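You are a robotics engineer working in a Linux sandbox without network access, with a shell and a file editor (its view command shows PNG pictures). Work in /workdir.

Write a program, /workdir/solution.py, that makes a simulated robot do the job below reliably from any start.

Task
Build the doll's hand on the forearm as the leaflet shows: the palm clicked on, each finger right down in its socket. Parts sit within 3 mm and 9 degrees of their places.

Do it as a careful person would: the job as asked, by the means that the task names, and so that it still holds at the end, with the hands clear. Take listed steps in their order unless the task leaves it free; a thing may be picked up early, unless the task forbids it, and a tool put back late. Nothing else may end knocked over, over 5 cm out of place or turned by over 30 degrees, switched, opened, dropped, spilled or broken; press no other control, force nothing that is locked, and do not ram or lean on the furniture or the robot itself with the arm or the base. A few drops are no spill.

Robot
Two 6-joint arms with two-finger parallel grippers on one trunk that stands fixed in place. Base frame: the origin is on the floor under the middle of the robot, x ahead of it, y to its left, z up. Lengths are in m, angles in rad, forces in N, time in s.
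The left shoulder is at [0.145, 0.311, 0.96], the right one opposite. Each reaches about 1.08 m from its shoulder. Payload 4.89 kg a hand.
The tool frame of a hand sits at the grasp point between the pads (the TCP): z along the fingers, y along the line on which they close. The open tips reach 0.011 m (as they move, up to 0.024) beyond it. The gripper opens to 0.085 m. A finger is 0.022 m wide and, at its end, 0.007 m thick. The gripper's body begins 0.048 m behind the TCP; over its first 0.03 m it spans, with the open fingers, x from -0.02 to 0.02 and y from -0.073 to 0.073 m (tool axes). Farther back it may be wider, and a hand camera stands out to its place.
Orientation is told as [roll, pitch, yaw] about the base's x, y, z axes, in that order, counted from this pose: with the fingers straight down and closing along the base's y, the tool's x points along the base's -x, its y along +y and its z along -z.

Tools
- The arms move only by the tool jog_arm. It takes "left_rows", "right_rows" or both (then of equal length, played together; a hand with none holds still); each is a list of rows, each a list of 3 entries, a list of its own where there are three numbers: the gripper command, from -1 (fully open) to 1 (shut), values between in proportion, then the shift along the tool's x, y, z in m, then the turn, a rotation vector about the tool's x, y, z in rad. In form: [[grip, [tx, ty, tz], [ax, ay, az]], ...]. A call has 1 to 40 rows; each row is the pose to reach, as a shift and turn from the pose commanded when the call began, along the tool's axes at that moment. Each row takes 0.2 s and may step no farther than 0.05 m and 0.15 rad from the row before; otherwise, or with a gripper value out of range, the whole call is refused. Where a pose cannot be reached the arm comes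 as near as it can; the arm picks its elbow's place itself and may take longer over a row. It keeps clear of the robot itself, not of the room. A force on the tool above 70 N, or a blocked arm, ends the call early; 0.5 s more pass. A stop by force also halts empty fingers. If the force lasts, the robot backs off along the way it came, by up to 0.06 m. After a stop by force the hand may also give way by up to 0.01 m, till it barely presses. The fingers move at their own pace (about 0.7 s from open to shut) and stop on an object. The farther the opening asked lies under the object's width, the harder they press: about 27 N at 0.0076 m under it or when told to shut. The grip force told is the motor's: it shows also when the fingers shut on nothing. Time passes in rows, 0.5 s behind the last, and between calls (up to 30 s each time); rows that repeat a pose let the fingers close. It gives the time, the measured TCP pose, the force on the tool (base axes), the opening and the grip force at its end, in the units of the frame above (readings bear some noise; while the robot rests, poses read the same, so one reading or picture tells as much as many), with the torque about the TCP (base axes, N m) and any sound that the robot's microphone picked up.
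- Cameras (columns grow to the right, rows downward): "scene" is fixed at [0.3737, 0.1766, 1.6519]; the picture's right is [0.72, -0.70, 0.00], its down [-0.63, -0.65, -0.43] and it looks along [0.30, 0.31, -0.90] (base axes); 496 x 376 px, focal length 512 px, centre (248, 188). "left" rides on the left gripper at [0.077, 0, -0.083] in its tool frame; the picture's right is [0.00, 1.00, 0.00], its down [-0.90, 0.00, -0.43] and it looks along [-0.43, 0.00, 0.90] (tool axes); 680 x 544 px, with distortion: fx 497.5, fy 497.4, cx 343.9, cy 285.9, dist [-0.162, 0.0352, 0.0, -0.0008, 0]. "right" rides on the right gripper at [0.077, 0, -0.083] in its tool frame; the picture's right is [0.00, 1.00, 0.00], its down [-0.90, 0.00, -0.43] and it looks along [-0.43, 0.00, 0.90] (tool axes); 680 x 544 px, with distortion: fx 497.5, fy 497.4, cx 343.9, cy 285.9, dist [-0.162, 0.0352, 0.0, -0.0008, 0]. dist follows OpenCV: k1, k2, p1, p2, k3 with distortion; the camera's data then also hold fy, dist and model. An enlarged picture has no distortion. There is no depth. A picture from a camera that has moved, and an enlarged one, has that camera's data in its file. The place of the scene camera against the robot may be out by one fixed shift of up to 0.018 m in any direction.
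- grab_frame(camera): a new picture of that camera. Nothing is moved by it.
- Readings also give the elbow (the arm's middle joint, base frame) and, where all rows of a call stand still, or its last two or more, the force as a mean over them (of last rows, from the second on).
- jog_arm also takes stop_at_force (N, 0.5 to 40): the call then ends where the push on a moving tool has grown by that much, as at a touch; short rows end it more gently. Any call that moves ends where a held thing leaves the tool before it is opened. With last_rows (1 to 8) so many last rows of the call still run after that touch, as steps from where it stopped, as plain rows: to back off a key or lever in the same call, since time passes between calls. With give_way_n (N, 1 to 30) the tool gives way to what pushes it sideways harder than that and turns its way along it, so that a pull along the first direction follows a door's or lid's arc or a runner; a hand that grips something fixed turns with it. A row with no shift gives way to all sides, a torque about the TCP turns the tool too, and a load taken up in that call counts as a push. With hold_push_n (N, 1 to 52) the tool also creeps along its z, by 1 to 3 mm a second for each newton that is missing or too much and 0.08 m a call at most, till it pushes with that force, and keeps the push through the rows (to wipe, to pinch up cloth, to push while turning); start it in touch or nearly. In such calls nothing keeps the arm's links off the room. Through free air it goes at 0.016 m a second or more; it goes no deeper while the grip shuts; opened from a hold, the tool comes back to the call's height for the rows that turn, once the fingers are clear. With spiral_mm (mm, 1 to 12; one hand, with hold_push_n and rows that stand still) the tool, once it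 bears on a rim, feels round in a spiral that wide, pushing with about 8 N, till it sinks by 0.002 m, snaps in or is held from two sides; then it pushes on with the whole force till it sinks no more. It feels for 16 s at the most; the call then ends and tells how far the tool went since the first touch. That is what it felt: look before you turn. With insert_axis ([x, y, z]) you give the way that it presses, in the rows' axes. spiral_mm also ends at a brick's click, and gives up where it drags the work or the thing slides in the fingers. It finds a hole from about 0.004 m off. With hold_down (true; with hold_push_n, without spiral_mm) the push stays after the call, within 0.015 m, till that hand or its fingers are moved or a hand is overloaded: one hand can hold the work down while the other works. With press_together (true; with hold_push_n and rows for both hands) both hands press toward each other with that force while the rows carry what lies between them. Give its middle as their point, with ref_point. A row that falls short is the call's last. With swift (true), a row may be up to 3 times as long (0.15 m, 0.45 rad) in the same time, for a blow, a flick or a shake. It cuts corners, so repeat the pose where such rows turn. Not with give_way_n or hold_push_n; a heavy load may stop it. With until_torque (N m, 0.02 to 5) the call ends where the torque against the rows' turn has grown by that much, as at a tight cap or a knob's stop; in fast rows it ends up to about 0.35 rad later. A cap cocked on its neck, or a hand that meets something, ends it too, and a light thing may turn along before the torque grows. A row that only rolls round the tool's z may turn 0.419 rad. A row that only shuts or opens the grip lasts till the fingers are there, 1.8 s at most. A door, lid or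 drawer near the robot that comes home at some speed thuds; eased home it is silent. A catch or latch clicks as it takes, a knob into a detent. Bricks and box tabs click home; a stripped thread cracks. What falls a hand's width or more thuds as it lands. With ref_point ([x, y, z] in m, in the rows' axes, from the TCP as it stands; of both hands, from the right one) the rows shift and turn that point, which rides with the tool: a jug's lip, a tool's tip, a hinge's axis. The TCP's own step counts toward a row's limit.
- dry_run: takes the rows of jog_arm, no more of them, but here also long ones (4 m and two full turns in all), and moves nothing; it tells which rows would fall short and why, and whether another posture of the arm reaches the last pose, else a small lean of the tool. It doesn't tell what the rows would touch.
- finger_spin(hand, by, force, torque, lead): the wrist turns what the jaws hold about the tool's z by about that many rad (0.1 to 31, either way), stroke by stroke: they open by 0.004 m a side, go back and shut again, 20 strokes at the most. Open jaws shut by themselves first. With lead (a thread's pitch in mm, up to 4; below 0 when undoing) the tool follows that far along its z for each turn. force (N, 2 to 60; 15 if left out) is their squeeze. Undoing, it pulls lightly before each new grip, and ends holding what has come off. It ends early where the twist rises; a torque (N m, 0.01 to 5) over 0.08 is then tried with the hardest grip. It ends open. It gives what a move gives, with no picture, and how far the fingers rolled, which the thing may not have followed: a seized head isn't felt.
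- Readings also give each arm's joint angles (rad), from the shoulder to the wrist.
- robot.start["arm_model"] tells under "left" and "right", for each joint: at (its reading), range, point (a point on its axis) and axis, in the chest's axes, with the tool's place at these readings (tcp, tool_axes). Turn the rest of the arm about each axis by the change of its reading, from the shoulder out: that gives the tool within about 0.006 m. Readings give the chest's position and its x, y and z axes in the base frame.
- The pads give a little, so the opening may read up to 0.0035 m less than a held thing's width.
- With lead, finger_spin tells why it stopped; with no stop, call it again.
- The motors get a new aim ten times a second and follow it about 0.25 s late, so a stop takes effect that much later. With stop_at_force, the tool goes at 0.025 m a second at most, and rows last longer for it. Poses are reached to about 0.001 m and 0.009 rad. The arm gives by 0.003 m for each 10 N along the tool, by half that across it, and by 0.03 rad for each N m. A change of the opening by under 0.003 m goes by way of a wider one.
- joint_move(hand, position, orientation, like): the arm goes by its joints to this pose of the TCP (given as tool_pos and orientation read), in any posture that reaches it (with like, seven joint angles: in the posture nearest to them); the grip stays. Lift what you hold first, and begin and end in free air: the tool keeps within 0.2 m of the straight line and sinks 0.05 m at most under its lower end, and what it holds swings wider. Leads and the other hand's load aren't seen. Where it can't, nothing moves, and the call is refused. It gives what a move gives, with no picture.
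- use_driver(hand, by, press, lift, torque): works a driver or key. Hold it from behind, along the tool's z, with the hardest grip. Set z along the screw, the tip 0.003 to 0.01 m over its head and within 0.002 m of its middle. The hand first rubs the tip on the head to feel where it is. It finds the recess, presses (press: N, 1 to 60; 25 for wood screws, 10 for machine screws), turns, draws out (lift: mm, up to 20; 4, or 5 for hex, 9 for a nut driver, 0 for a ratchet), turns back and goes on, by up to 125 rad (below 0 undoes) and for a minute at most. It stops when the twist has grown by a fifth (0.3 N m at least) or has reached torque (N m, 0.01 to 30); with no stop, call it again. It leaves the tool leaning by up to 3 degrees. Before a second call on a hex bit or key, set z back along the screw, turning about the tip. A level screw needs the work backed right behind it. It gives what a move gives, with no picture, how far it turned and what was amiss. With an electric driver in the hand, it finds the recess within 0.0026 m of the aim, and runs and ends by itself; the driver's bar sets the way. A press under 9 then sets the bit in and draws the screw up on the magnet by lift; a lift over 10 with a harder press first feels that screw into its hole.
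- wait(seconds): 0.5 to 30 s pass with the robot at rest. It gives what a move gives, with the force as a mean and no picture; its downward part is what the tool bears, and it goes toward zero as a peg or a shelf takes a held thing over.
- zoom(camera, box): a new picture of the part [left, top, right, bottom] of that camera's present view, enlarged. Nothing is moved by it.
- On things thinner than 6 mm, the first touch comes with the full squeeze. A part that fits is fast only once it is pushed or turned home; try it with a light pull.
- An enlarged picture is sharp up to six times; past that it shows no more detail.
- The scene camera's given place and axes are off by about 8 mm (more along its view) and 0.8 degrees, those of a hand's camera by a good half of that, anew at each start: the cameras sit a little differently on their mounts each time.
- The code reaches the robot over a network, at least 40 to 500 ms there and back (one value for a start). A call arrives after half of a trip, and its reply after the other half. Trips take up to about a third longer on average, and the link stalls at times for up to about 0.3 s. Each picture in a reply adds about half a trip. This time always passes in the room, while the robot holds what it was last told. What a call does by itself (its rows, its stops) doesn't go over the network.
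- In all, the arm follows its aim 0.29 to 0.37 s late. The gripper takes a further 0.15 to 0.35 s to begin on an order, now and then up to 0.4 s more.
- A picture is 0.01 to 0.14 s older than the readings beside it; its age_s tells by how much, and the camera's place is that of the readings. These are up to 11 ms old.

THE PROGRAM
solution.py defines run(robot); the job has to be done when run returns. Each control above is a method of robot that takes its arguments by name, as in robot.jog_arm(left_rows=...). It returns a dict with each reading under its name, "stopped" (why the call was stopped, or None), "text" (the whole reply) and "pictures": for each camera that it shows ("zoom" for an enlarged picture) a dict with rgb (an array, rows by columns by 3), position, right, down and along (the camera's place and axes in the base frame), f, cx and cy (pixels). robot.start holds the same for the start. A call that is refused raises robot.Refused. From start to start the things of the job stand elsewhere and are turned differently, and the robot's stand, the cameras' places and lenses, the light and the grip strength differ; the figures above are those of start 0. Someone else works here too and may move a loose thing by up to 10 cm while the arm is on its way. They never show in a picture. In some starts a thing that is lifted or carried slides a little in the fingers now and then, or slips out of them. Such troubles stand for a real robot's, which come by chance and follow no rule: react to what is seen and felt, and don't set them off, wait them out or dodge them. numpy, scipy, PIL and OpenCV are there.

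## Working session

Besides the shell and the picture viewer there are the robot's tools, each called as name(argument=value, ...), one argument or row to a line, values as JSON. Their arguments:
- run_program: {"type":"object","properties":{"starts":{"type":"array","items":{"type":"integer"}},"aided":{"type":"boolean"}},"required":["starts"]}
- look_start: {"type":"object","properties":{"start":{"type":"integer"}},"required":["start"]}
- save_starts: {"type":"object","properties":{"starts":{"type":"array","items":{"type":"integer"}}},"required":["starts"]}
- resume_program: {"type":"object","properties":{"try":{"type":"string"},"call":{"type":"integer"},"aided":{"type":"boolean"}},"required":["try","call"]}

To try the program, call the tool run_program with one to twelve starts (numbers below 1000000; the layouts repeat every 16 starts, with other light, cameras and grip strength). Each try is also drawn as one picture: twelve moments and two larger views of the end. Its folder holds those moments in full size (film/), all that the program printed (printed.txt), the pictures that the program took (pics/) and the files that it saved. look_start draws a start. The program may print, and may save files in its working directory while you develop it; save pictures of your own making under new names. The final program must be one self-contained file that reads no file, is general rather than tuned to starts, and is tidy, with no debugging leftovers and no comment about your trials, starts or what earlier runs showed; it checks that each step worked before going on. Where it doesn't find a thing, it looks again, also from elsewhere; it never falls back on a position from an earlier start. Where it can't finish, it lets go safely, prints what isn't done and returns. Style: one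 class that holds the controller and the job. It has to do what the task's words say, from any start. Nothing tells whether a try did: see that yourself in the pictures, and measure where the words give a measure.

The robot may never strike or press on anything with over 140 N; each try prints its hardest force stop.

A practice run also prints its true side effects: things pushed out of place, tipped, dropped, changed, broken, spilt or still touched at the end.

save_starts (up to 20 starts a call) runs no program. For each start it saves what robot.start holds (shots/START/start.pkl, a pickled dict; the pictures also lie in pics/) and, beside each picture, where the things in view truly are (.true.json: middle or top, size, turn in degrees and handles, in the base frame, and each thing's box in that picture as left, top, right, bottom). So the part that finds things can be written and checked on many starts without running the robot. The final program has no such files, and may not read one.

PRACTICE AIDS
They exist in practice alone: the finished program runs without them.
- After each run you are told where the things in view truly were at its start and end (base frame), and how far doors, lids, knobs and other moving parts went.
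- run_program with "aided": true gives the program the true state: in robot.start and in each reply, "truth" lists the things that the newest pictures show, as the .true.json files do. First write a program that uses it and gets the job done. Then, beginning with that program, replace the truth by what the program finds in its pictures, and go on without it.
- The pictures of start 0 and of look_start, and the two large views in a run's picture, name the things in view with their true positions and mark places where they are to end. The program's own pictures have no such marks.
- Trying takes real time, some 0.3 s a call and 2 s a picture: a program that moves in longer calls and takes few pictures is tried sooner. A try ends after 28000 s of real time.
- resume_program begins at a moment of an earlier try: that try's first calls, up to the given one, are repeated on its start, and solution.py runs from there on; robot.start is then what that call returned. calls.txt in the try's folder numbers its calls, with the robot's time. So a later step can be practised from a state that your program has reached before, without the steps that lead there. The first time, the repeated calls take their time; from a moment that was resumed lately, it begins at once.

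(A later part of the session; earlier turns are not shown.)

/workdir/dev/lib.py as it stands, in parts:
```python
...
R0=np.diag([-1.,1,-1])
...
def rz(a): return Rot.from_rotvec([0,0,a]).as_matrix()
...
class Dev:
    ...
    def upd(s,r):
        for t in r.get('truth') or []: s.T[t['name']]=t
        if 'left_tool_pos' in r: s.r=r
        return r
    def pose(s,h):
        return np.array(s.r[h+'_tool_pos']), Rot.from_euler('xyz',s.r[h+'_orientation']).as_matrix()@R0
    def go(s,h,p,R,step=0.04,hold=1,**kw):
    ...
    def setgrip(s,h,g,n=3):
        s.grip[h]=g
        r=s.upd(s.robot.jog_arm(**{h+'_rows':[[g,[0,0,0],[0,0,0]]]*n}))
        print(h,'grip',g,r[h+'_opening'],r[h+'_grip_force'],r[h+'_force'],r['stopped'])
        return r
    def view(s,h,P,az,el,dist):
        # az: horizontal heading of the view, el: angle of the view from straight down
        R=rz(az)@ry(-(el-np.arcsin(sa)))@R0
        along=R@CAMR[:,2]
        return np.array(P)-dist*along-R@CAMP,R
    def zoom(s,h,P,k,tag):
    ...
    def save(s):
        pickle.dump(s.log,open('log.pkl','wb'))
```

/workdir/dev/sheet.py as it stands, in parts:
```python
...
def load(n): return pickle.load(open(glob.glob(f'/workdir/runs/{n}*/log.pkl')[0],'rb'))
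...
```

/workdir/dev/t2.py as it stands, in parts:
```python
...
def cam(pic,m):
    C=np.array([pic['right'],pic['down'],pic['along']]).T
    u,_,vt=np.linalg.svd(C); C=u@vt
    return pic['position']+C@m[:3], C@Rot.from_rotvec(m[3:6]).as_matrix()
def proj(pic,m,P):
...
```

```bash
cd /workdir; cat > dev/p3.py <<'EOF'
def run(robot):
    np.set_printoptions(suppress=True,precision=2,linewidth=170)
    d=Dev(robot)
    d.go('right',[0.45,-0.2,1.05],R0)
    h='left'
    pc,Rc=d.pose(h); rec=[]
    def jog(dp,w=(0,0,0),n=1,hold=0,**kw):
        nonlocal pc,Rc
        dp=np.array(dp,float); w=np.array(w,float)
        rows=[[-1,list(Rc.T@dp*(i+1)/n),list(Rc.T@w*(i+1)/n)] for i in range(n)]; rows+=[rows[-1]]*hold
        r=d.upd(robot.jog_arm(left_rows=rows,**kw))
        pc=pc+dp; Rc=Rot.from_rotvec(w).as_matrix()@Rc
        p,R=d.pose(h); print('cmd',pc*1e3,'got',p*1e3,'err',(p-pc)*1e3,r['left_orientation'], r['left_joint angles'])
        rec.append((pc,Rc,p,R,r['left_joint angles']))
    jog([0.25,-0.25,-0.13],n=9,hold=2)
    for i in range(16): jog([0.00025,0,0])
    for i in range(16): jog([-0.00025,0,0])
    for i in range(12): jog([0,0,-0.00025])
    for i in range(14): jog([0,0,0],[0,0,0.002])
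    for i in range(14): jog([0,0,0],[0,0,-0.002])
    print('with stop')
    for i in range(12): jog([0.00025,0,0],stop_at_force=10)
    print('give way')
    for i in range(12): jog([0.00025,0,0],give_way_n=10)
    pickle.dump(rec,open('log.pkl','wb'))
EOF
cat dev/lib.py dev/p3.py > solution.py
```

```text
(no output)
```

run_program(
  starts=[3],
)

```text
start 3: the program ran to its end; ended at 102 s after 98 calls; force stops 0; side effects: none; picture: runs/007_start3/film.png
truly, at the start (base frame, m): forearm stand middle [0.627, 0.423, 0.783], turned -100.0 degrees; lace cuff middle [0.604, 0.288, 0.743], turned -99.0 degrees; purple-tipped finger middle [0.605, 0.557, 0.761], turned -99.0 degrees; pink-tipped finger middle [0.598, 0.51, 0.758], turned -99.0 degrees; red-tipped thumb middle [0.646, 0.527, 0.757], turned -99.0 degrees; yellow-tipped finger middle [0.694, 0.543, 0.764], turned -99.0 degrees; green-tipped finger middle [0.687, 0.496, 0.762], turned -99.0 degrees; gold ring middle [0.639, 0.245, 0.742], turned 66.0 degrees; doll palm middle [0.698, 0.229, 0.754], turned 3.0 degrees; small parts board middle [0.608, 0.288, 0.74], turned -99.0 degrees; finger rack middle [0.646, 0.527, 0.74], turned -99.0 degrees
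truly, at the end (base frame, m): forearm stand middle [0.627, 0.423, 0.783], turned -100.0 degrees; lace cuff middle [0.604, 0.288, 0.743], turned -99.0 degrees; purple-tipped finger middle [0.605, 0.557, 0.761], turned -99.0 degrees; pink-tipped finger middle [0.598, 0.51, 0.758], turned -99.0 degrees; red-tipped thumb middle [0.646, 0.527, 0.757], turned -99.0 degrees; yellow-tipped finger middle [0.694, 0.543, 0.764], turned -99.0 degrees; green-tipped finger middle [0.687, 0.496, 0.762], turned -99.0 degrees; gold ring middle [0.639, 0.245, 0.742], turned 66.0 degrees; doll palm middle [0.698, 0.229, 0.754], turned 3.0 degrees; small parts board middle [0.608, 0.288, 0.74], turned -99.0 degrees; hand leaflet middle [0.933, 0.393, 0.863], turned -98.0 degrees; finger rack middle [0.646, 0.527, 0.74], turned -99.0 degrees
3] [0.0, 0.0, 0.0] [0.003, 0.368, 0.0, 1.67, 2.04, 1.571, 0.003]
cmd [662.05 283.4  937.5 ] got [662.3 284.6 938.5] err [0.25 1.2  1.  ] [0.0, 0.0, 0.0] [0.002, 0.367, 0.0, 1.67, 2.039, 1.571, 0.002]
cmd [662.3 283.4 937.5] got [662.4 284.4 938.3] err [0.1 1.  0.8] [0.0, 0.0, 0.0] [0.003, 0.368, 0.0, 1.67, 2.039, 1.571, 0.002]
cmd [662.55 283.4  937.5 ] got [662.4 284.4 938.3] err [-0.15  1.    0.8 ] [0.0, 0.0, 0.0] [0.003, 0.367, 0.0, 1.67, 2.039, 1.571, 0.002]
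cmd [662.8 283.4 937.5] got [662.6 283.3 938.1] err [-0.2 -0.1  0.6] [0.0, 0.0, 0.0] [0.005, 0.368, 0.0, 1.669, 2.037, 1.571, 0.003]
cmd [663.05 283.4  937.5 ] got [662.6 283.4 938.2] err [-0.45  0.    0.7 ] [0.0, 0.0, 0.0] [0.003, 0.368, 0.0, 1.669, 2.037, 1.571, 0.003]
cmd [663.3 283.4 937.5] got [663.3 283.5 938.2] err [0.  0.1 0.7] [0.0, 0.0, 0.0] [0.003, 0.37, 0.0, 1.667, 2.037, 1.571, 0.003]
give way
cmd [663.55 283.4  937.5 ] got [663.2 283.3 938.3] err [-0.35 -0.1   0.8 ] [0.0, 0.0, 0.0] [0.003, 0.37, 0.0, 1.667, 2.037, 1.571, 0.003]
cmd [663.8 283.4 937.5] got [663.2 283.4 938.3] err [-0.6  0.   0.8] [0.0, 0.0, 0.0] [0.003, 0.37, 0.0, 1.667, 2.037, 1.571, 0.003]
cmd [664.05 283.4  937.5 ] got [664.1 283.7 938. ] err [0.05 0.3  0.5 ] [0.0, 0.0, 0.0] [0.003, 0.372, 0.0, 1.663, 2.035, 1.571, 0.003]
cmd [664.3 283.4 937.5] got [664.1 283.7 938.1] err [-0.2  0.3  0.6] [0.0, 0.0, 0.0] [0.003, 0.372, 0.0, 1.663, 2.035, 1.571, 0.003]
cmd [664.55 283.4  937.5 ] got [664.1 283.7 938.1] err [-0.45  0.3   0.6 ] [0.0, 0.0, 0.0] [0.003, 0.372, 0.0, 1.663, 2.035, 1.571, 0.003]
cmd [664.8 283.4 937.5] got [665.1 283.1 938. ] err [ 0.3 -0.3  0.5] [0.0, 0.0, 0.0] [0.005, 0.374, 0.0, 1.66, 2.035, 1.571, 0.005]
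cmd [665.05 283.4  937.5 ] got [665.1 283.2 938.1] err [ 0.05 -0.2   0.6 ] [0.0, 0.0, 0.0] [0.005, 0.374, 0.0, 1.662, 2.035, 1.571, 0.005]
cmd [665.3 283.4 937.5] got [665.1 283.2 938.1] err [-0.2 -0.2  0.6] [0.0, 0.0, 0.0] [0.005, 0.374, 0.0, 1.662, 2.035, 1.571, 0.005]
cmd [665.55 283.4  937.5 ] got [666.2 283.2 938. ] err [ 0.65 -0.2   0.5 ] [0.0, 0.0, 0.0] [0.003, 0.375, 0.0, 1.658, 2.033, 1.571, 0.003]
cmd [665.8 283.4 937.5] got [666.1 283.1 938.1] err [ 0.3 -0.3  0.6] [0.0, 0.0, 0.0] [0.003, 0.375, 0.0, 1.658, 2.033, 1.571, 0.003]
cmd [666.05 283.4  937.5 ] got [666.1 283.2 938.1] err [ 0.05 -0.2   0.6 ] [0.0, 0.0, 0.0] [0.003, 0.375, 0.0, 1.658, 2.033, 1.571, 0.003]
cmd [666.3 283.4 937.5] got [667.  283.6 938.1] err [0.7 0.2 0.6] [0.0, 0.0, 0.0] [0.003, 0.377, 0.0, 1.655, 2.033, 1.571, 0.003]
```

```bash
cd /workdir; cat runs/007_start3/printed.txt | cut -c1-190 | sed 's/cmd//; s/  */ /g'
```

```text
right go [ 0.45 -0.2 1.05] err mm [ 0. 1.4 -0.8] [0. 0. 0.] F [0.0, -0.4, -0.5] op 0.0853 None 
 [660.3 283.4 940.5] got [661.2 284.6 941.8] err [0.9 1.2 1.3] [0.0, 0.0, 0.0] [0.002, 0.361, 0.0, 1.669, 2.03, 1.571, 0.002]
 [660.55 283.4 940.5 ] got [661.1 284.7 941.9] err [0.55 1.3 1.4 ] [0.0, 0.0, 0.0] [0.002, 0.361, 0.0, 1.669, 2.03, 1.571, 0.002]
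 [660.8 283.4 940.5] got [661.2 284.6 940.9] err [0.4 1.2 0.4] [0.0, 0.0, 0.0] [0.002, 0.361, 0.0, 1.67, 2.032, 1.571, 0.002]
 [661.05 283.4 940.5 ] got [661.2 283.7 941. ] err [0.15 0.3 0.5 ] [0.0, 0.0, 0.0] [0.003, 0.363, 0.0, 1.669, 2.032, 1.571, 0.003]
 [661.3 283.4 940.5] got [661.2 283.7 941. ] err [-0.1 0.3 0.5] [0.0, 0.0, 0.0] [0.003, 0.363, 0.0, 1.669, 2.032, 1.571, 0.003]
 [661.55 283.4 940.5 ] got [661.2 283.8 941. ] err [-0.35 0.4 0.5 ] [0.0, 0.0, 0.0] [0.003, 0.363, 0.0, 1.669, 2.032, 1.571, 0.003]
 [661.8 283.4 940.5] got [661.2 283.7 941. ] err [-0.6 0.3 0.5] [0.0, 0.0, 0.0] [0.003, 0.363, 0.0, 1.669, 2.032, 1.571, 0.003]
 [662.05 283.4 940.5 ] got [661.2 283.7 941. ] err [-0.85 0.3 0.5 ] [0.0, 0.0, 0.0] [0.003, 0.363, 0.0, 1.669, 2.032, 1.571, 0.003]
 [662.3 283.4 940.5] got [661.2 283.7 941. ] err [-1.1 0.3 0.5] [0.0, 0.0, 0.0] [0.003, 0.363, 0.0, 1.669, 2.032, 1.571, 0.003]
 [662.55 283.4 940.5 ] got [662.4 283.9 940.9] err [-0.15 0.5 0.4 ] [0.0, 0.0, 0.0] [0.003, 0.365, 0.0, 1.667, 2.032, 1.571, 0.003]
 [662.8 283.4 940.5] got [662.5 283.9 940.9] err [-0.3 0.5 0.4] [0.0, 0.0, 0.0] [0.003, 0.365, 0.0, 1.667, 2.032, 1.571, 0.003]
 [663.05 283.4 940.5 ] got [662.5 282.8 939.8] err [-0.55 -0.6 -0.7 ] [0.0, 0.0, 0.0] [0.005, 0.367, 0.0, 1.667, 2.033, 1.571, 0.005]
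 [663.3 283.4 940.5] got [663.5 283.1 940.9] err [ 0.2 -0.3 0.4] [0.0, 0.0, 0.0] [0.005, 0.368, 0.0, 1.662, 2.03, 1.571, 0.005]
 [663.55 283.4 940.5 ] got [663.6 283.1 940.9] err [ 0.05 -0.3 0.4 ] [0.0, 0.0, 0.0] [0.005, 0.368, 0.0, 1.662, 2.03, 1.571, 0.005]
 [663.8 283.4 940.5] got [663.6 283.1 940.9] err [-0.2 -0.3 0.4] [0.0, 0.0, 0.0] [0.005, 0.368, 0.0, 1.662, 2.03, 1.571, 0.005]
 [664.05 283.4 940.5 ] got [663.6 283.1 940.9] err [-0.45 -0.3 0.4 ] [0.0, 0.0, 0.0] [0.005, 0.368, 0.0, 1.662, 2.03, 1.571, 0.005]
 [664.3 283.4 940.5] got [663.5 282.9 940. ] err [-0.8 -0.5 -0.5] [0.0, 0.0, 0.0] [0.005, 0.368, 0.0, 1.663, 2.032, 1.571, 0.005]
 [664.05 283.4 940.5 ] got [663.6 282.9 940.3] err [-0.45 -0.5 -0.2 ] [0.0, 0.0, 0.0] [0.005, 0.368, 0.0, 1.663, 2.032, 1.571, 0.005]
 [663.8 283.4 940.5] got [663.6 282.9 940.3] err [-0.2 -0.5 -0.2] [0.0, 0.0, 0.0] [0.005, 0.368, 0.0, 1.663, 2.032, 1.571, 0.005]
 [663.55 283.4 940.5 ] got [662.7 283. 940.2] err [-0.85 -0.4 -0.3 ] [0.0, 0.0, 0.0] [0.005, 0.367, 0.0, 1.665, 2.032, 1.571, 0.005]
 [663.3 283.4 940.5] got [662.6 283. 940.2] err [-0.7 -0.4 -0.3] [0.0, 0.0, 0.0] [0.005, 0.367, 0.0, 1.665, 2.032, 1.571, 0.005]
 [663.05 283.4 940.5 ] got [662.6 283. 940.2] err [-0.45 -0.4 -0.3 ] [0.0, 0.0, 0.0] [0.005, 0.367, 0.0, 1.665, 2.032, 1.571, 0.005]
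 [662.8 283.4 940.5] got [662.6 283. 940.2] err [-0.2 -0.4 -0.3] [0.0, 0.0, 0.0] [0.005, 0.367, 0.0, 1.665, 2.032, 1.571, 0.005]
 [662.55 283.4 940.5 ] got [662.4 283.8 940.3] err [-0.15 0.4 -0.2 ] [0.0, 0.0, 0.0] [0.003, 0.365, 0.0, 1.667, 2.033, 1.571, 0.003]
 [662.3 283.4 940.5] got [661.4 283.4 940.2] err [-0.9 0. -0.3] [0.0, 0.0, 0.0] [0.003, 0.363, 0.0, 1.67, 2.033, 1.571, 0.003]
 [662.05 283.4 940.5 ] got [661.4 283.4 940.2] err [-0.65 0. -0.3 ] [0.0, 0.0, 0.0] [0.003, 0.363, 0.0, 1.67, 2.033, 1.571, 0.003]
 [661.8 283.4 940.5] got [661.4 283.4 940.2] err [-0.4 0. -0.3] [0.0, 0.0, 0.0] [0.003, 0.363, 0.0, 1.67, 2.033, 1.571, 0.003]
 [661.55 283.4 940.5 ] got [661.4 283.4 940.2] err [-0.15 0. -0.3 ] [0.0, 0.0, 0.0] [0.003, 0.363, 0.0, 1.67, 2.033, 1.571, 0.003]
 [661.3 283.4 940.5] got [661.4 283.4 940.2] err [ 0.1 0. -0.3] [0.0, 0.0, 0.0] [0.003, 0.363, 0.0, 1.67, 2.033, 1.571, 0.003]
 [661.05 283.4 940.5 ] got [661.4 283.4 940.2] err [ 0.35 0. -0.3 ] [0.0, 0.0, 0.0] [0.003, 0.363, 0.0, 1.67, 2.033, 1.571, 0.003]
 [660.8 283.4 940.5] got [660.4 283.3 940.3] err [-0.4 -0.1 -0.2] [0.0, 0.0, 0.0] [0.005, 0.361, 0.0, 1.672, 2.033, 1.571, 0.005]
 [660.55 283.4 940.5 ] got [660.6 283.1 941.5] err [ 0.05 -0.3 1. ] [0.0, 0.0, 0.0] [0.005, 0.361, 0.0, 1.67, 2.032, 1.571, 0.005]
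 [660.3 283.4 940.5] got [660.5 283.1 941.4] err [ 0.2 -0.3 0.9] [0.0, 0.0, 0.0] [0.005, 0.361, 0.0, 1.67, 2.032, 1.571, 0.005]
 [660.3 283.4 940.25] got [660.5 283.1 941.5] err [ 0.2 -0.3 1.25] [0.0, 0.0, 0.0] [0.005, 0.361, 0.0, 1.67, 2.032, 1.571, 0.005]
 [660.3 283.4 940. ] got [659.9 282. 940.7] err [-0.4 -1.4 0.7] [0.0, 0.0, 0.0] [0.007, 0.361, 0.0, 1.674, 2.033, 1.571, 0.007]
 [660.3 283.4 939.75] got [659.8 282.4 939.9] err [-0.5 -1. 0.15] [0.0, 0.0, 0.0] [0.007, 0.361, 0.0, 1.674, 2.035, 1.571, 0.007]
 [660.3 283.4 939.5] got [659.8 282.4 939.9] err [-0.5 -1. 0.4] [0.0, 0.0, 0.0] [0.007, 0.361, 0.0, 1.674, 2.035, 1.571, 0.007]
 [660.3 283.4 939.25] got [659.7 283.3 939.7] err [-0.6 -0.1 0.45] [0.0, 0.0, 0.0] [0.005, 0.361, 0.0, 1.676, 2.037, 1.571, 0.005]
 [660.3 283.4 939. ] got [659.7 283.4 938.8] err [-0.6 0. -0.2] [0.0, 0.0, 0.0] [0.005, 0.361, 0.0, 1.677, 2.039, 1.571, 0.005]
 [660.3 283.4 938.75] got [659.7 283.4 938.8] err [-0.6 0. 0.05] [0.0, 0.0, 0.0] [0.005, 0.361, 0.0, 1.677, 2.039, 1.571, 0.005]
 [660.3 283.4 938.5] got [659.7 283.4 938.8] err [-0.6 0. 0.3] [0.0, 0.0, 0.0] [0.005, 0.361, 0.0, 1.677, 2.039, 1.571, 0.005]
 [660.3 283.4 938.25] got [659.7 283.5 938.8] err [-0.6 0.1 0.55] [0.0, 0.0, 0.0] [0.005, 0.361, 0.0, 1.677, 2.039, 1.571, 0.005]
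 [660.3 283.4 938. ] got [660.6 283.4 939. ] err [0.3 0. 1. ] [0.0, 0.0, 0.0] [0.003, 0.363, 0.0, 1.674, 2.037, 1.571, 0.005]
 [660.3 283.4 937.75] got [660.5 283.3 939.1] err [ 0.2 -0.1 1.35] [0.0, 0.0, 0.0] [0.005, 0.363, 0.0, 1.674, 2.037, 1.571, 0.005]
 [660.3 283.4 937.5] got [660.4 283.3 938.2] err [ 0.1 -0.1 0.7] [0.0, 0.0, 0.0] [0.005, 0.365, 0.0, 1.676, 2.039, 1.571, 0.005]
 [660.3 283.4 937.5] got [660.4 283.3 938.2] err [ 0.1 -0.1 0.7] [0.0, 0.0, 0.0] [0.005, 0.365, 0.0, 1.676, 2.039, 1.571, 0.005]
 [660.3 283.4 937.5] got [660.4 283.3 938.2] err [ 0.1 -0.1 0.7] [0.0, 0.0, 0.0] [0.005, 0.365, 0.0, 1.676, 2.04, 1.571, 0.005]
 [660.3 283.4 937.5] got [660.4 283.3 938.2] err [ 0.1 -0.1 0.7] [0.0, 0.0, 0.009] [0.005, 0.365, 0.0, 1.676, 2.039, 1.571, 0.014]
 [660.3 283.4 937.5] got [660.4 283.3 938.2] err [ 0.1 -0.1 0.7] [0.0, 0.0, 0.009] [0.005, 0.365, 0.0, 1.676, 2.039, 1.571, 0.014]
 [660.3 283.4 937.5] got [660.4 283.3 938.2] err [ 0.1 -0.1 0.7] [0.0, 0.0, 0.009] [0.005, 0.365, 0.0, 1.676, 2.039, 1.571, 0.014]
 [660.3 283.4 937.5] got [660.4 283.3 938.2] err [ 0.1 -0.1 0.7] [0.0, 0.0, 0.009] [0.005, 0.365, 0.0, 1.676, 2.039, 1.571, 0.014]
 [660.3 283.4 937.5] got [660.4 283.3 938.2] err [ 0.1 -0.1 0.7] [0.0, 0.0, 0.009] [0.005, 0.365, 0.0, 1.676, 2.039, 1.571, 0.014]
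 [660.3 283.4 937.5] got [660.4 283.3 938.2] err [ 0.1 -0.1 0.7] [0.0, 0.0, 0.018] [0.005, 0.365, 0.0, 1.676, 2.039, 1.571, 0.023]
 [660.3 283.4 937.5] got [660.4 283.3 938.2] err [ 0.1 -0.1 0.7] [0.0, 0.0, 0.018] [0.005, 0.365, 0.0, 1.676, 2.039, 1.571, 0.023]
 [660.3 283.4 937.5] got [660.4 283.3 938.2] err [ 0.1 -0.1 0.7] [0.0, 0.0, 0.018] [0.005, 0.365, 0.0, 1.676, 2.039, 1.571, 0.023]
 [660.3 283.4 937.5] got [660.4 283.3 938.2] err [ 0.1 -0.1 0.7] [0.0, 0.0, 0.018] [0.005, 0.365, 0.0, 1.676, 2.039, 1.571, 0.023]
 [660.3 283.4 937.5] got [660.3 284.1 938.1] err [0. 0.7 0.6] [0.0, 0.0, 0.026] [0.003, 0.363, 0.0, 1.677, 2.04, 1.571, 0.03]
 [660.3 283.4 937.5] got [660.3 284.1 938.1] err [0. 0.7 0.6] [0.0, 0.0, 0.026] [0.003, 0.363, 0.0, 1.677, 2.04, 1.571, 0.03]
 [660.3 283.4 937.5] got [660.3 284.1 938.1] err [0. 0.7 0.6] [0.0, 0.0, 0.026] [0.003, 0.363, 0.0, 1.677, 2.04, 1.571, 0.03]
 [660.3 283.4 937.5] got [660.3 284.1 938.1] err [0. 0.7 0.6] [0.0, 0.0, 0.026] [0.003, 0.363, 0.0, 1.677, 2.04, 1.571, 0.03]
 [660.3 283.4 937.5] got [660.3 284.1 938.1] err [0. 0.7 0.6] [0.0, 0.0, 0.026] [0.003, 0.363, 0.0, 1.677, 2.04, 1.571, 0.03]
 [660.3 283.4 937.5] got [660.3 284.1 938.1] err [0. 0.7 0.6] [0.0, 0.0, 0.026] [0.003, 0.363, 0.0, 1.677, 2.04, 1.571, 0.03]
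 [660.3 283.4 937.5] got [660.3 284.1 938.2] err [0. 0.7 0.7] [0.0, 0.0, 0.017] [0.003, 0.363, 0.0, 1.677, 2.04, 1.571, 0.021]
 [660.3 283.4 937.5] got [660.7 283.3 938.2] err [ 0.4 -0.1 0.7] [0.0, 0.0, 0.017] [0.005, 0.365, 0.0, 1.676, 2.039, 1.571, 0.023]
 [660.3 283.4 937.5] got [660.7 283.3 938.2] err [ 0.4 -0.1 0.7] [0.0, 0.0, 0.017] [0.005, 0.365, 0.0, 1.676, 2.039, 1.571, 0.023]
 [660.3 283.4 937.5] got [660.7 283.3 938.2] err [ 0.4 -0.1 0.7] [0.0, 0.0, 0.017] [0.005, 0.365, 0.0, 1.676, 2.039, 1.571, 0.023]
 [660.3 283.4 937.5] got [660.7 283.3 938.2] err [ 0.4 -0.1 0.7] [0.0, 0.0, 0.009] [0.005, 0.365, 0.0, 1.676, 2.039, 1.571, 0.014]
 [660.3 283.4 937.5] got [660.7 283.3 938.2] err [ 0.4 -0.1 0.7] [0.0, 0.0, 0.009] [0.005, 0.365, 0.0, 1.676, 2.039, 1.571, 0.014]
 [660.3 283.4 937.5] got [660.7 283.3 938.2] err [ 0.4 -0.1 0.7] [0.0, 0.0, 0.009] [0.005, 0.365, 0.0, 1.676, 2.039, 1.571, 0.014]
 [660.3 283.4 937.5] got [660.2 284.2 938.2] err [-0.1 0.8 0.7] [0.0, 0.0, 0.009] [0.003, 0.363, 0.0, 1.677, 2.04, 1.571, 0.012]
 [660.3 283.4 937.5] got [660.6 283.2 938.4] err [ 0.3 -0.2 0.9] [0.0, 0.0, 0.009] [0.005, 0.365, 0.0, 1.676, 2.039, 1.571, 0.014]
 [660.3 283.4 937.5] got [660.5 283.2 937. ] err [ 0.2 -0.2 -0.5] [0.0, 0.0, 0.0] [0.005, 0.365, 0.0, 1.676, 2.042, 1.571, 0.005]
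 [660.3 283.4 937.5] got [660.5 283.2 937.1] err [ 0.2 -0.2 -0.4] [0.0, 0.0, 0.0] [0.005, 0.365, 0.0, 1.676, 2.042, 1.571, 0.005]
with stop
 [660.55 283.4 937.5 ] got [659.3 283.8 937.1] err [-1.25 0.4 -0.4 ] [0.0, 0.0, 0.0] [0.003, 0.361, 0.0, 1.681, 2.042, 1.571, 0.003]
 [660.8 283.4 937.5] got [660.2 284.3 938.6] err [-0.6 0.9 1.1] [0.0, 0.0, 0.0] [0.003, 0.363, 0.0, 1.676, 2.039, 1.571, 0.003]
 [661.05 283.4 937.5 ] got [660.2 284.3 938.5] err [-0.85 0.9 1. ] [0.0, 0.0, 0.0] [0.003, 0.363, 0.0, 1.676, 2.039, 1.571, 0.003]
 [661.3 283.4 937.5] got [660.2 284.3 938.5] err [-1.1 0.9 1. ] [0.0, 0.0, 0.0] [0.003, 0.363, 0.0, 1.676, 2.039, 1.571, 0.003]
 [661.55 283.4 937.5 ] got [661.3 283.4 937.3] err [-0.25 0. -0.2 ] [0.0, 0.0, 0.0] [0.003, 0.367, 0.0, 1.674, 2.04, 1.571, 0.003]
 [661.8 283.4 937.5] got [662.5 283.6 937.2] err [ 0.7 0.2 -0.3] [0.0, 0.0, 0.0] [0.003, 0.368, 0.0, 1.67, 2.04, 1.571, 0.003]
 [662.05 283.4 937.5 ] got [662.3 284.6 938.5] err [0.25 1.2 1. ] [0.0, 0.0, 0.0] [0.002, 0.367, 0.0, 1.67, 2.039, 1.571, 0.002]
 [662.3 283.4 937.5] got [662.4 284.4 938.3] err [0.1 1. 0.8] [0.0, 0.0, 0.0] [0.003, 0.368, 0.0, 1.67, 2.039, 1.571, 0.002]
 [662.55 283.4 937.5 ] got [662.4 284.4 938.3] err [-0.15 1. 0.8 ] [0.0, 0.0, 0.0] [0.003, 0.367, 0.0, 1.67, 2.039, 1.571, 0.002]
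 [662.8 283.4 937.5] got [662.6 283.3 938.1] err [-0.2 -0.1 0.6] [0.0, 0.0, 0.0] [0.005, 0.368, 0.0, 1.669, 2.037, 1.571, 0.003]
 [663.05 283.4 937.5 ] got [662.6 283.4 938.2] err [-0.45 0. 0.7 ] [0.0, 0.0, 0.0] [0.003, 0.368, 0.0, 1.669, 2.037, 1.571, 0.003]
 [663.3 283.4 937.5] got [663.3 283.5 938.2] err [0. 0.1 0.7] [0.0, 0.0, 0.0] [0.003, 0.37, 0.0, 1.667, 2.037, 1.571, 0.003]
give way
 [663.55 283.4 937.5 ] got [663.2 283.3 938.3] err [-0.35 -0.1 0.8 ] [0.0, 0.0, 0.0] [0.003, 0.37, 0.0, 1.667, 2.037, 1.571, 0.003]
 [663.8 283.4 937.5] got [663.2 283.4 938.3] err [-0.6 0. 0.8] [0.0, 0.0, 0.0] [0.003, 0.37, 0.0, 1.667, 2.037, 1.571, 0.003]
 [664.05 283.4 937.5 ] got [664.1 283.7 938. ] err [0.05 0.3 0.5 ] [0.0, 0.0, 0.0] [0.003, 0.372, 0.0, 1.663, 2.035, 1.571, 0.003]
 [664.3 283.4 937.5] got [664.1 283.7 938.1] err [-0.2 0.3 0.6] [0.0, 0.0, 0.0] [0.003, 0.372, 0.0, 1.663, 2.035, 1.571, 0.003]
 [664.55 283.4 937.5 ] got [664.1 283.7 938.1] err [-0.45 0.3 0.6 ] [0.0, 0.0, 0.0] [0.003, 0.372, 0.0, 1.663, 2.035, 1.571, 0.003]
 [664.8 283.4 937.5] got [665.1 283.1 938. ] err [ 0.3 -0.3 0.5] [0.0, 0.0, 0.0] [0.005, 0.374, 0.0, 1.66, 2.035, 1.571, 0.005]
 [665.05 283.4 937.5 ] got [665.1 283.2 938.1] err [ 0.05 -0.2 0.6 ] [0.0, 0.0, 0.0] [0.005, 0.374, 0.0, 1.662, 2.035, 1.571, 0.005]
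 [665.3 283.4 937.5] got [665.1 283.2 938.1] err [-0.2 -0.2 0.6] [0.0, 0.0, 0.0] [0.005, 0.374, 0.0, 1.662, 2.035, 1.571, 0.005]
 [665.55 283.4 937.5 ] got [666.2 283.2 938. ] err [ 0.65 -0.2 0.5 ] [0.0, 0.0, 0.0] [0.003, 0.375, 0.0, 1.658, 2.033, 1.571, 0.003]
 [665.8 283.4 937.5] got [666.1 283.1 938.1] err [ 0.3 -0.3 0.6] [0.0, 0.0, 0.0] [0.003, 0.375, 0.0, 1.658, 2.033, 1.571, 0.003]
 [666.05 283.4 937.5 ] got [666.1 283.2 938.1] err [ 0.05 -0.2 0.6 ] [0.0, 0.0, 0.0] [0.003, 0.375, 0.0, 1.658, 2.033, 1.571, 0.003]
 [666.3 283.4 937.5] got [667. 283.6 938.1] err [0.7 0.2 0.6] [0.0, 0.0, 0.0] [0.003, 0.377, 0.0, 1.655, 2.033, 1.571, 0.003]
```

```bash
cd /workdir; cat > dev/geo.py <<'EOF'
import sys; sys.path.insert(0,'/workdir/dev')
from lib import *; from sheet import *
np.set_printoptions(suppress=True,precision=2,linewidth=150)
def cam(pic,m):
    C=np.array([pic['right'],pic['down'],pic['along']]).T
    u,_,vt=np.linalg.svd(C); C=u@vt
    return pic['position']+C@m[:3], C@Rot.from_rotvec(m[3:6]).as_matrix()
def proj(pic,m,P):
    c,C=cam(pic,m); q=(np.atleast_2d(P)-c)@C
    return np.c_[pic['cx']+pic['f']*q[:,0]/q[:,2],pic['cy']+pic['f']*q[:,1]/q[:,2]]
def hit(pic,m,uv,P,n):
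    c,C=cam(pic,m); uv=np.atleast_2d(uv)
    d=np.c_[(uv[:,0]-pic['cx'])/pic['f'],(uv[:,1]-pic['cy'])/pic['f'],np.ones(len(uv))]@C.T
    return c+d*(((np.array(P)-c)@n)/(d@n))[:,None]
def ortho(pic,m,O,ex,ey,xr,yr,ppm=12,grid=5):
    """resample the picture on a plane, mm grid"""
    xs=np.arange(xr[0],xr[1],1/ppm); ys=np.arange(yr[1],yr[0],-1/ppm)
    X,Y=np.meshgrid(xs,ys); P=np.array(O)+1e-3*(X[...,None]*ex+Y[...,None]*ey)
    uv=(proj(pic,m,P.reshape(-1,3))-0.5).reshape(*X.shape,2).astype(np.float32)
    im=cv2.remap(pic['rgb'],uv[...,0],uv[...,1],cv2.INTER_CUBIC)
    im=np.clip((im/255.)**0.8*290,0,255).astype(np.uint8); o=im.copy()
    for x in range(int(np.ceil(xr[0])),int(xr[1])+1):
        if x%grid==0:
            u=int(round((x-xr[0])*ppm)); cv2.line(o,(u,0),(u,im.shape[0]),(0,255,255),1); cv2.putText(im,str(x),(u+2,12),0,0.45,(255,255,0),1);cv2.putText(o,str(x),(u+2,12),0,0.45,(255,255,0),1)
    for y in range(int(np.ceil(yr[0])),int(yr[1])+1):
        if y%grid==0:
            v=int(round((yr[1]-y)*ppm)); cv2.line(o,(0,v),(im.shape[1],v),(0,255,255),1); cv2.putText(im,str(y),(2,v-2),0,0.45,(255,255,0),1); cv2.putText(o,str(y),(2,v-2),0,0.45,(255,255,0),1)
    return cv2.addWeighted(im,0.7,o,0.3,0)
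def hcat(ims,out):
    H=max(i.shape[0] for i in ims)
    cv2.imwrite(out,np.hstack([np.pad(i,((0,H-i.shape[0]),(0,4),(0,0))) for i in ims])[...,::-1])
Z=np.array([0,0,1.])
EOF
cat > dev/t3.py <<'EOF'
from geo import *
m,P0=pickle.load(open('v/m2.pkl','rb')); L=load('005')
pic=L[1]['pic']; a=pic['rgb'].astype(float); g=(a[...,0]-a[...,2])/(a.sum(2)+10)
ys,xs=np.nonzero(g>0.25); P=hit(pic,m,np.c_[xs,ys]+.5,[0,0,.837],Z)
r=cv2.minAreaRect((P[:,:2]*1e3).astype(np.float32)); print('tang',r)
pic=L[4]['pic']; hsv=cv2.cvtColor(pic['rgb'],cv2.COLOR_RGB2HSV)
for n,(u,v),z in [('yellow',(874,649),.792),('green',(1050,648),.787),('red',(967,812),.777),('purple',(882,976),.785),('pink',(1053,969),.779)]:
    uv=np.array([680-(u-660)*680/660,545-(v-528)*680/660]); print(n,hit(pic,m,uv,[0,0,z-.004],Z)*1e3)
S=np.r_[np.array(r[0])*1e-3,0.73]; R=rz(np.radians(-99))
hcat([ortho(L[2]['pic'],m,S,R[:,0],Z,(-20,20),(68,112),16),ortho(L[0]['pic'],m,S,R[:,0],Z,(-20,20),(15,112),8),ortho(L[1]['pic'],m,S+[0,0,.107],R[:,0],R[:,1],(-16,16),(-16,16),16)],'v/a.png')
print(P0*1e3)
EOF
python3 dev/t3.py
```

```text
tang ((662.5162963867188, 372.7683410644531), (9.693178176879883, 3.8205878734588623), 81.30255126953125)
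yellow [[733.35 504.48 788.  ]]
green [[723.51 458.84 783.  ]]
red [[685.73 491.07 773.  ]]
purple [[648.21 523.44 781.  ]]
pink [[638.04 478.03 775.  ]]
[[721.53 212.06 780.13]
 [709.81 208.93 783.55]
 [697.89 205.75 785.98]
 [685.98 202.58 783.22]
 [677.29 200.29 763.15]]
```

View /workdir/v/a.png

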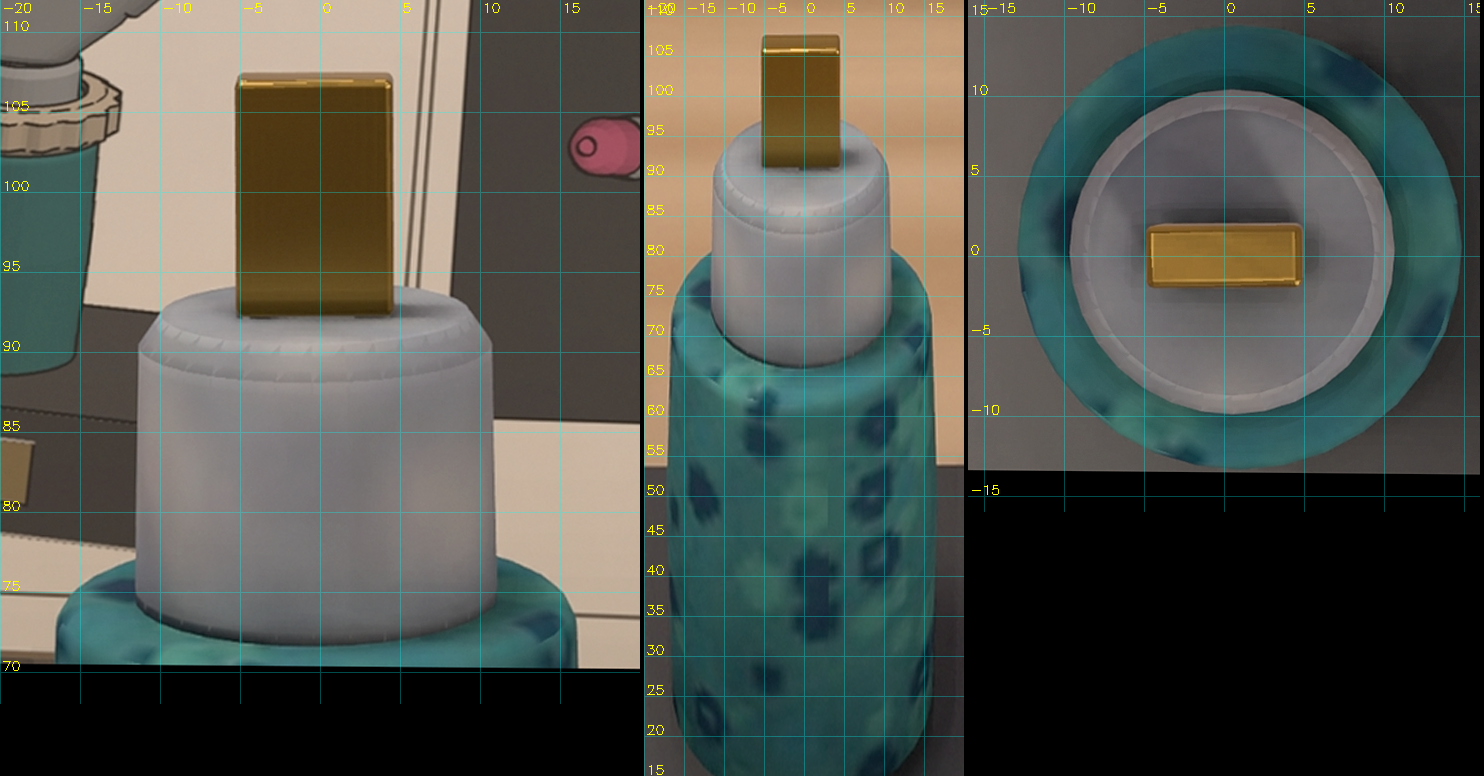

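```bash
cd /workdir; cat >> dev/lib.py <<'EOF'
    def fine(s,h,p,R,n=3,tol=0.0005,**kw):
        for i in range(n):
            r=s.go(h,p,R,**kw)
            if np.linalg.norm(s.pose(h)[0]-p)<tol: break
        return r
    def gr(s,h,w,n=3): return s.setgrip(h,float(np.clip(1-2*w/0.085,-1,1)),n)
    def rows(s,h,shifts,**kw):
        r=s.upd(s.robot.jog_arm(**{h+'_rows':[[s.grip[h],list(map(float,x)),[0,0,0]] for x in shifts]},**kw))
        print(h,'rows',kw,np.round(s.pose(h)[0]*1e3,1),'F',r[h+'_force'],'M',r[h+'_moment'],'op',r[h+'_opening'],r['stopped'],{k:v for k,v in r.items() if not k.startswith(('left_','right_','chest','left j','right j')) and k not in('text','truth','pictures','stopped')})
        return r
    def shot(s,h,P,az,el,dist,k,tag):
        p,R=s.view(h,P,np.radians(az),np.radians(el),dist)
        s.go(h,p,R,hold=3)
        return s.zoom(h,P,k,tag)
    def show(s,*names):
        for n in names:
            for k,t in s.T.items():
                if k.startswith(n): print('   ',k,t['centre'],t['yaw'],t['tilt'],t['foot_top_z'])
EOF
cat > dev/p4.py <<'EOF'
def run(robot):
    np.set_printoptions(suppress=True,precision=4,linewidth=170)
    d=Dev(robot); h='left'
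    try:
        PA=np.array([0.7,0.207,0.778]); S=np.array([0.6625,0.3728,0.73]); sy=np.radians(-98.7)
        for az,el in [(40,30),(40,60),(80,45),(10,45),(110,30)]:
            d.shot('right',PA,az,el,0.25,4,f'rcal {az} {el}')
        p,R=d.view('right',S+[0,0,.13],np.radians(35),np.radians(72),0.36); d.go('right',p+[0,0,.08],R); d.go('right',p,R)
        d.go(h,[0.637,0.256,0.85],R0)
        d.gr(h,0); d.zoom(h,d.pose(h)[0]+[0,0,-.015],3,'shut')
        d.gr(h,0.03); d.zoom(h,d.pose(h)[0]+[0,0,-.015],2,'30')
        d.gr(h,0.055)
        d.fine(h,[0.6372,0.2560,0.762],R0); d.setgrip(h,1); d.zoom(h,[0.637,0.256,0.743],2,'cuff held')
        d.go(h,[0.637,0.256,0.88],R0); d.fine(h,S+[0,0,0.14],R0)
        d.zoom(h,S+[0,0,.115],2,'cuff over'); d.zoom('right',S+[0,0,.115],4,'cuff over')
        d.rows(h,[[0,0,0.005*i] for i in range(1,11)],stop_at_force=5)
        d.zoom('right',S+[0,0,.09],4,'cuff on')
        d.gr(h,0.055); d.go(h,S+[0,0,0.18],R0); d.zoom(h,S+[0,0,.09],3,'cuff on'); d.show('lace','fore')
        # palm
        py=np.radians(-165.05); PO=np.array([0.7,0.207,0.738])+rz(py)@[0,0.00066,0]
        Rp=rz(py+np.pi)@R0
        d.go(h,PO+[0,0,0.14],Rp); d.gr(h,0.035); d.fine(h,PO+[0,0,0.046],Rp); d.setgrip(h,1)
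        d.zoom(h,PO+[0,0,.035],2,'palm held')
        d.go(h,PO+[0,0,0.18],Rp)
        Rs=rz(sy+np.pi)@R0
        d.go(h,S+[0,0,0.19],Rs); d.fine(h,S+[0,0,0.107+0.046+0.006],Rs)
        d.zoom(h,S+[0,0,.115],2.5,'palm over'); d.zoom('right',S+[0,0,.125],4,'palm over')
        for k in range(8):
            d.rows(h,[[0,0,0.0015*i] for i in range(1,3)],stop_at_force=25)
        d.zoom('right',S+[0,0,.115],4,'palm on'); d.show('doll','fore','lace')
        d.rows(h,[[0,0,0]]*3,hold_push_n=30)
        d.zoom('right',S+[0,0,.115],4,'palm on'); d.show('doll','fore','lace')
        d.gr(h,0.04); d.go(h,S+[0,0,0.22],Rs)
        d.zoom('right',S+[0,0,.115],4,'palm on'); d.zoom(h,S+[0,0,.13],3,'palm on');d.show('doll','fore','lace')
    finally:
        d.save()
EOF
cat dev/lib.py dev/p4.py > solution.py
```

```text
(no output)
```

run_program(
  starts=[2],
  aided=true,
)

```text
start 2: the program ran to its end; ended at 107 s after 63 calls; force stops 0; side effects: none; picture: runs/008_start2/film.png
truly, at the start (base frame, m): forearm stand middle [0.662, 0.373, 0.783], turned -99.0 degrees; lace cuff middle [0.637, 0.256, 0.743], turned -104.0 degrees; purple-tipped finger middle [0.646, 0.525, 0.761], turned -103.0 degrees; pink-tipped finger middle [0.636, 0.478, 0.758], turned -103.0 degrees; red-tipped thumb middle [0.685, 0.491, 0.757], turned -103.0 degrees; yellow-tipped finger middle [0.734, 0.505, 0.764], turned -103.0 degrees; green-tipped finger middle [0.723, 0.458, 0.762], turned -103.0 degrees; gold ring middle [0.56, 0.255, 0.742], turned 32.0 degrees; doll palm middle [0.7, 0.207, 0.762], turned -165.0 degrees; small parts board middle [0.641, 0.255, 0.74], turned -104.0 degrees
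truly, at the end (base frame, m): forearm stand middle [0.662, 0.373, 0.783], turned -99.0 degrees; lace cuff middle [0.663, 0.372, 0.809], turned -103.0 degrees; purple-tipped finger middle [0.646, 0.525, 0.761], turned -103.0 degrees; pink-tipped finger middle [0.636, 0.478, 0.758], turned -103.0 degrees; red-tipped thumb middle [0.685, 0.491, 0.757], turned -103.0 degrees; yellow-tipped finger middle [0.734, 0.505, 0.764], turned -103.0 degrees; green-tipped finger middle [0.723, 0.458, 0.762], turned -103.0 degrees; gold ring middle [0.56, 0.255, 0.742], turned 32.0 degrees; doll palm middle [0.751, 0.381, 0.738], turned -66.0 degrees; finger rack middle [0.685, 0.491, 0.74], turned -103.0 degrees; small parts board middle [0.641, 0.255, 0.74], turned -104.0 degrees; hand leaflet middle [1.001, 0.402, 0.863], turned -108.0 degrees; closed laptop middle [0.762, 0.747, 0.738], turned -9.0 degrees
[ 0.5 -0.6 -0.1] [0.0043 0.0032 0.0021] F [0.1, 0.1, 1.1] op 0.0354 None 
left grip 1 0.0163 35.2 [0.1, 0.1, -0.1] None
left go [0.7002 0.2064 0.918 ] err mm [-0.7 -0.7 -2. ] [0.0029 0.0008 0.0031] F [0.0, 0.2, 0.2] op 0.0163 None 
left go [0.6625 0.3728 0.92  ] err mm [3.8 2.9 3. ] [ 0.0052  0.0012 -0.0069] F [0.1, 1.0, -0.2] op 0.0163 None 
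left go [0.6625 0.3728 0.889 ] err mm [-1.8  0.8  1.1] [-0.0036 -0.0035  0.0001] F [0.3, -0.2, 0.2] op 0.0163 None 
left go [0.6625 0.3728 0.889 ] err mm [ 0.  -1.4 -1.1] [-0.0036 -0.0035  0.0001] F [0.1, -0.7, 0.4] op 0.0163 None 
left go [0.6625 0.3728 0.889 ] err mm [0.5 0.1 0. ] [ 0.0049 -0.0008  0.    ] F [-0.5, 0.1, 0.0] op 0.0163 None 
left rows {'stop_at_force': 25} [662.2 372.5 884.5] F [-0.2, 0.2, -1.0] M [-0.01, -0.01, 0.01] op 0.0163 None {'t': 87.4}
left rows {'stop_at_force': 25} [661.1 372.3 882.7] F [0.4, 0.4, 1.0] M [-0.05, 0.01, 0.01] op 0.0163 None {'t': 89.0}
left rows {'stop_at_force': 25} [662.5 372.  881.8] F [-1.6, -0.7, 6.7] M [-0.08, 0.08, -0.02] op 0.0163 None {'t': 90.5}
left rows {'stop_at_force': 25} [662.8 372.1 881.7] F [0.0, 0.3, 12.2] M [0.01, 0.02, 0.01] op 0.0163 None {'t': 92.1}
left rows {'stop_at_force': 25} [662.9 372.2 881.6] F [-1.2, -0.3, 18.8] M [-0.1, 0.04, 0.02] op 0.0163 None {'t': 93.5}
left rows {'stop_at_force': 25} [663.3 372.4 881.4] F [-3.0, 0.3, 25.1] M [-0.09, 0.18, 0.0] op 0.0163 None {'t': 95.0}
left rows {'stop_at_force': 25} [663.6 372.4 881.3] F [-1.1, -0.6, 29.5] M [-0.14, 0.09, 0.01] op 0.0163 None {'t': 96.5}
left rows {'stop_at_force': 25} [664.1 372.2 881.5] F [-1.4, -1.1, 36.2] M [-0.12, 0.15, -0.01] op 0.0163 None {'t': 98.0}
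    doll palm [0.664, 0.372, 0.861] -99.0 1 [0.836, 0.885]
    forearm stand [0.662, 0.373, 0.783] -99.0 0 [0.73, 0.837]
    lace cuff [0.663, 0.372, 0.809] -103.0 0 [0.804, 0.814]
left rows {'hold_push_n': 30} [664.3 372.2 881.5] F [2.3, 0.3, 30.2] M [-0.1, -0.03, 0.01] op 0.0163 None {'t': 100.3}
    doll palm [0.664, 0.372, 0.861] -99.0 1 [0.836, 0.885]
    forearm stand [0.662, 0.373, 0.783] -99.0 0 [0.73, 0.837]
    lace cuff [0.663, 0.372, 0.809] -103.0 0 [0.804, 0.814]
left grip 0.05882352941176472 0.0402 0.1 [-0.4, 0.2, -0.8] None
left go [0.6625 0.3728 0.95  ] err mm [ -2.6   0.5 -15.6] [0.0035 0.0096 0.0001] F [0.0, 0.1, 0.5] op 0.0402 None 
    doll palm [0.751, 0.381, 0.738] -66.0 93 [0.728, 0.748]
    forearm stand [0.662, 0.373, 0.783] -99.0 0 [0.73, 0.837]
    lace cuff [0.663, 0.372, 0.809] -103.0 0 [0.804, 0.814]
```

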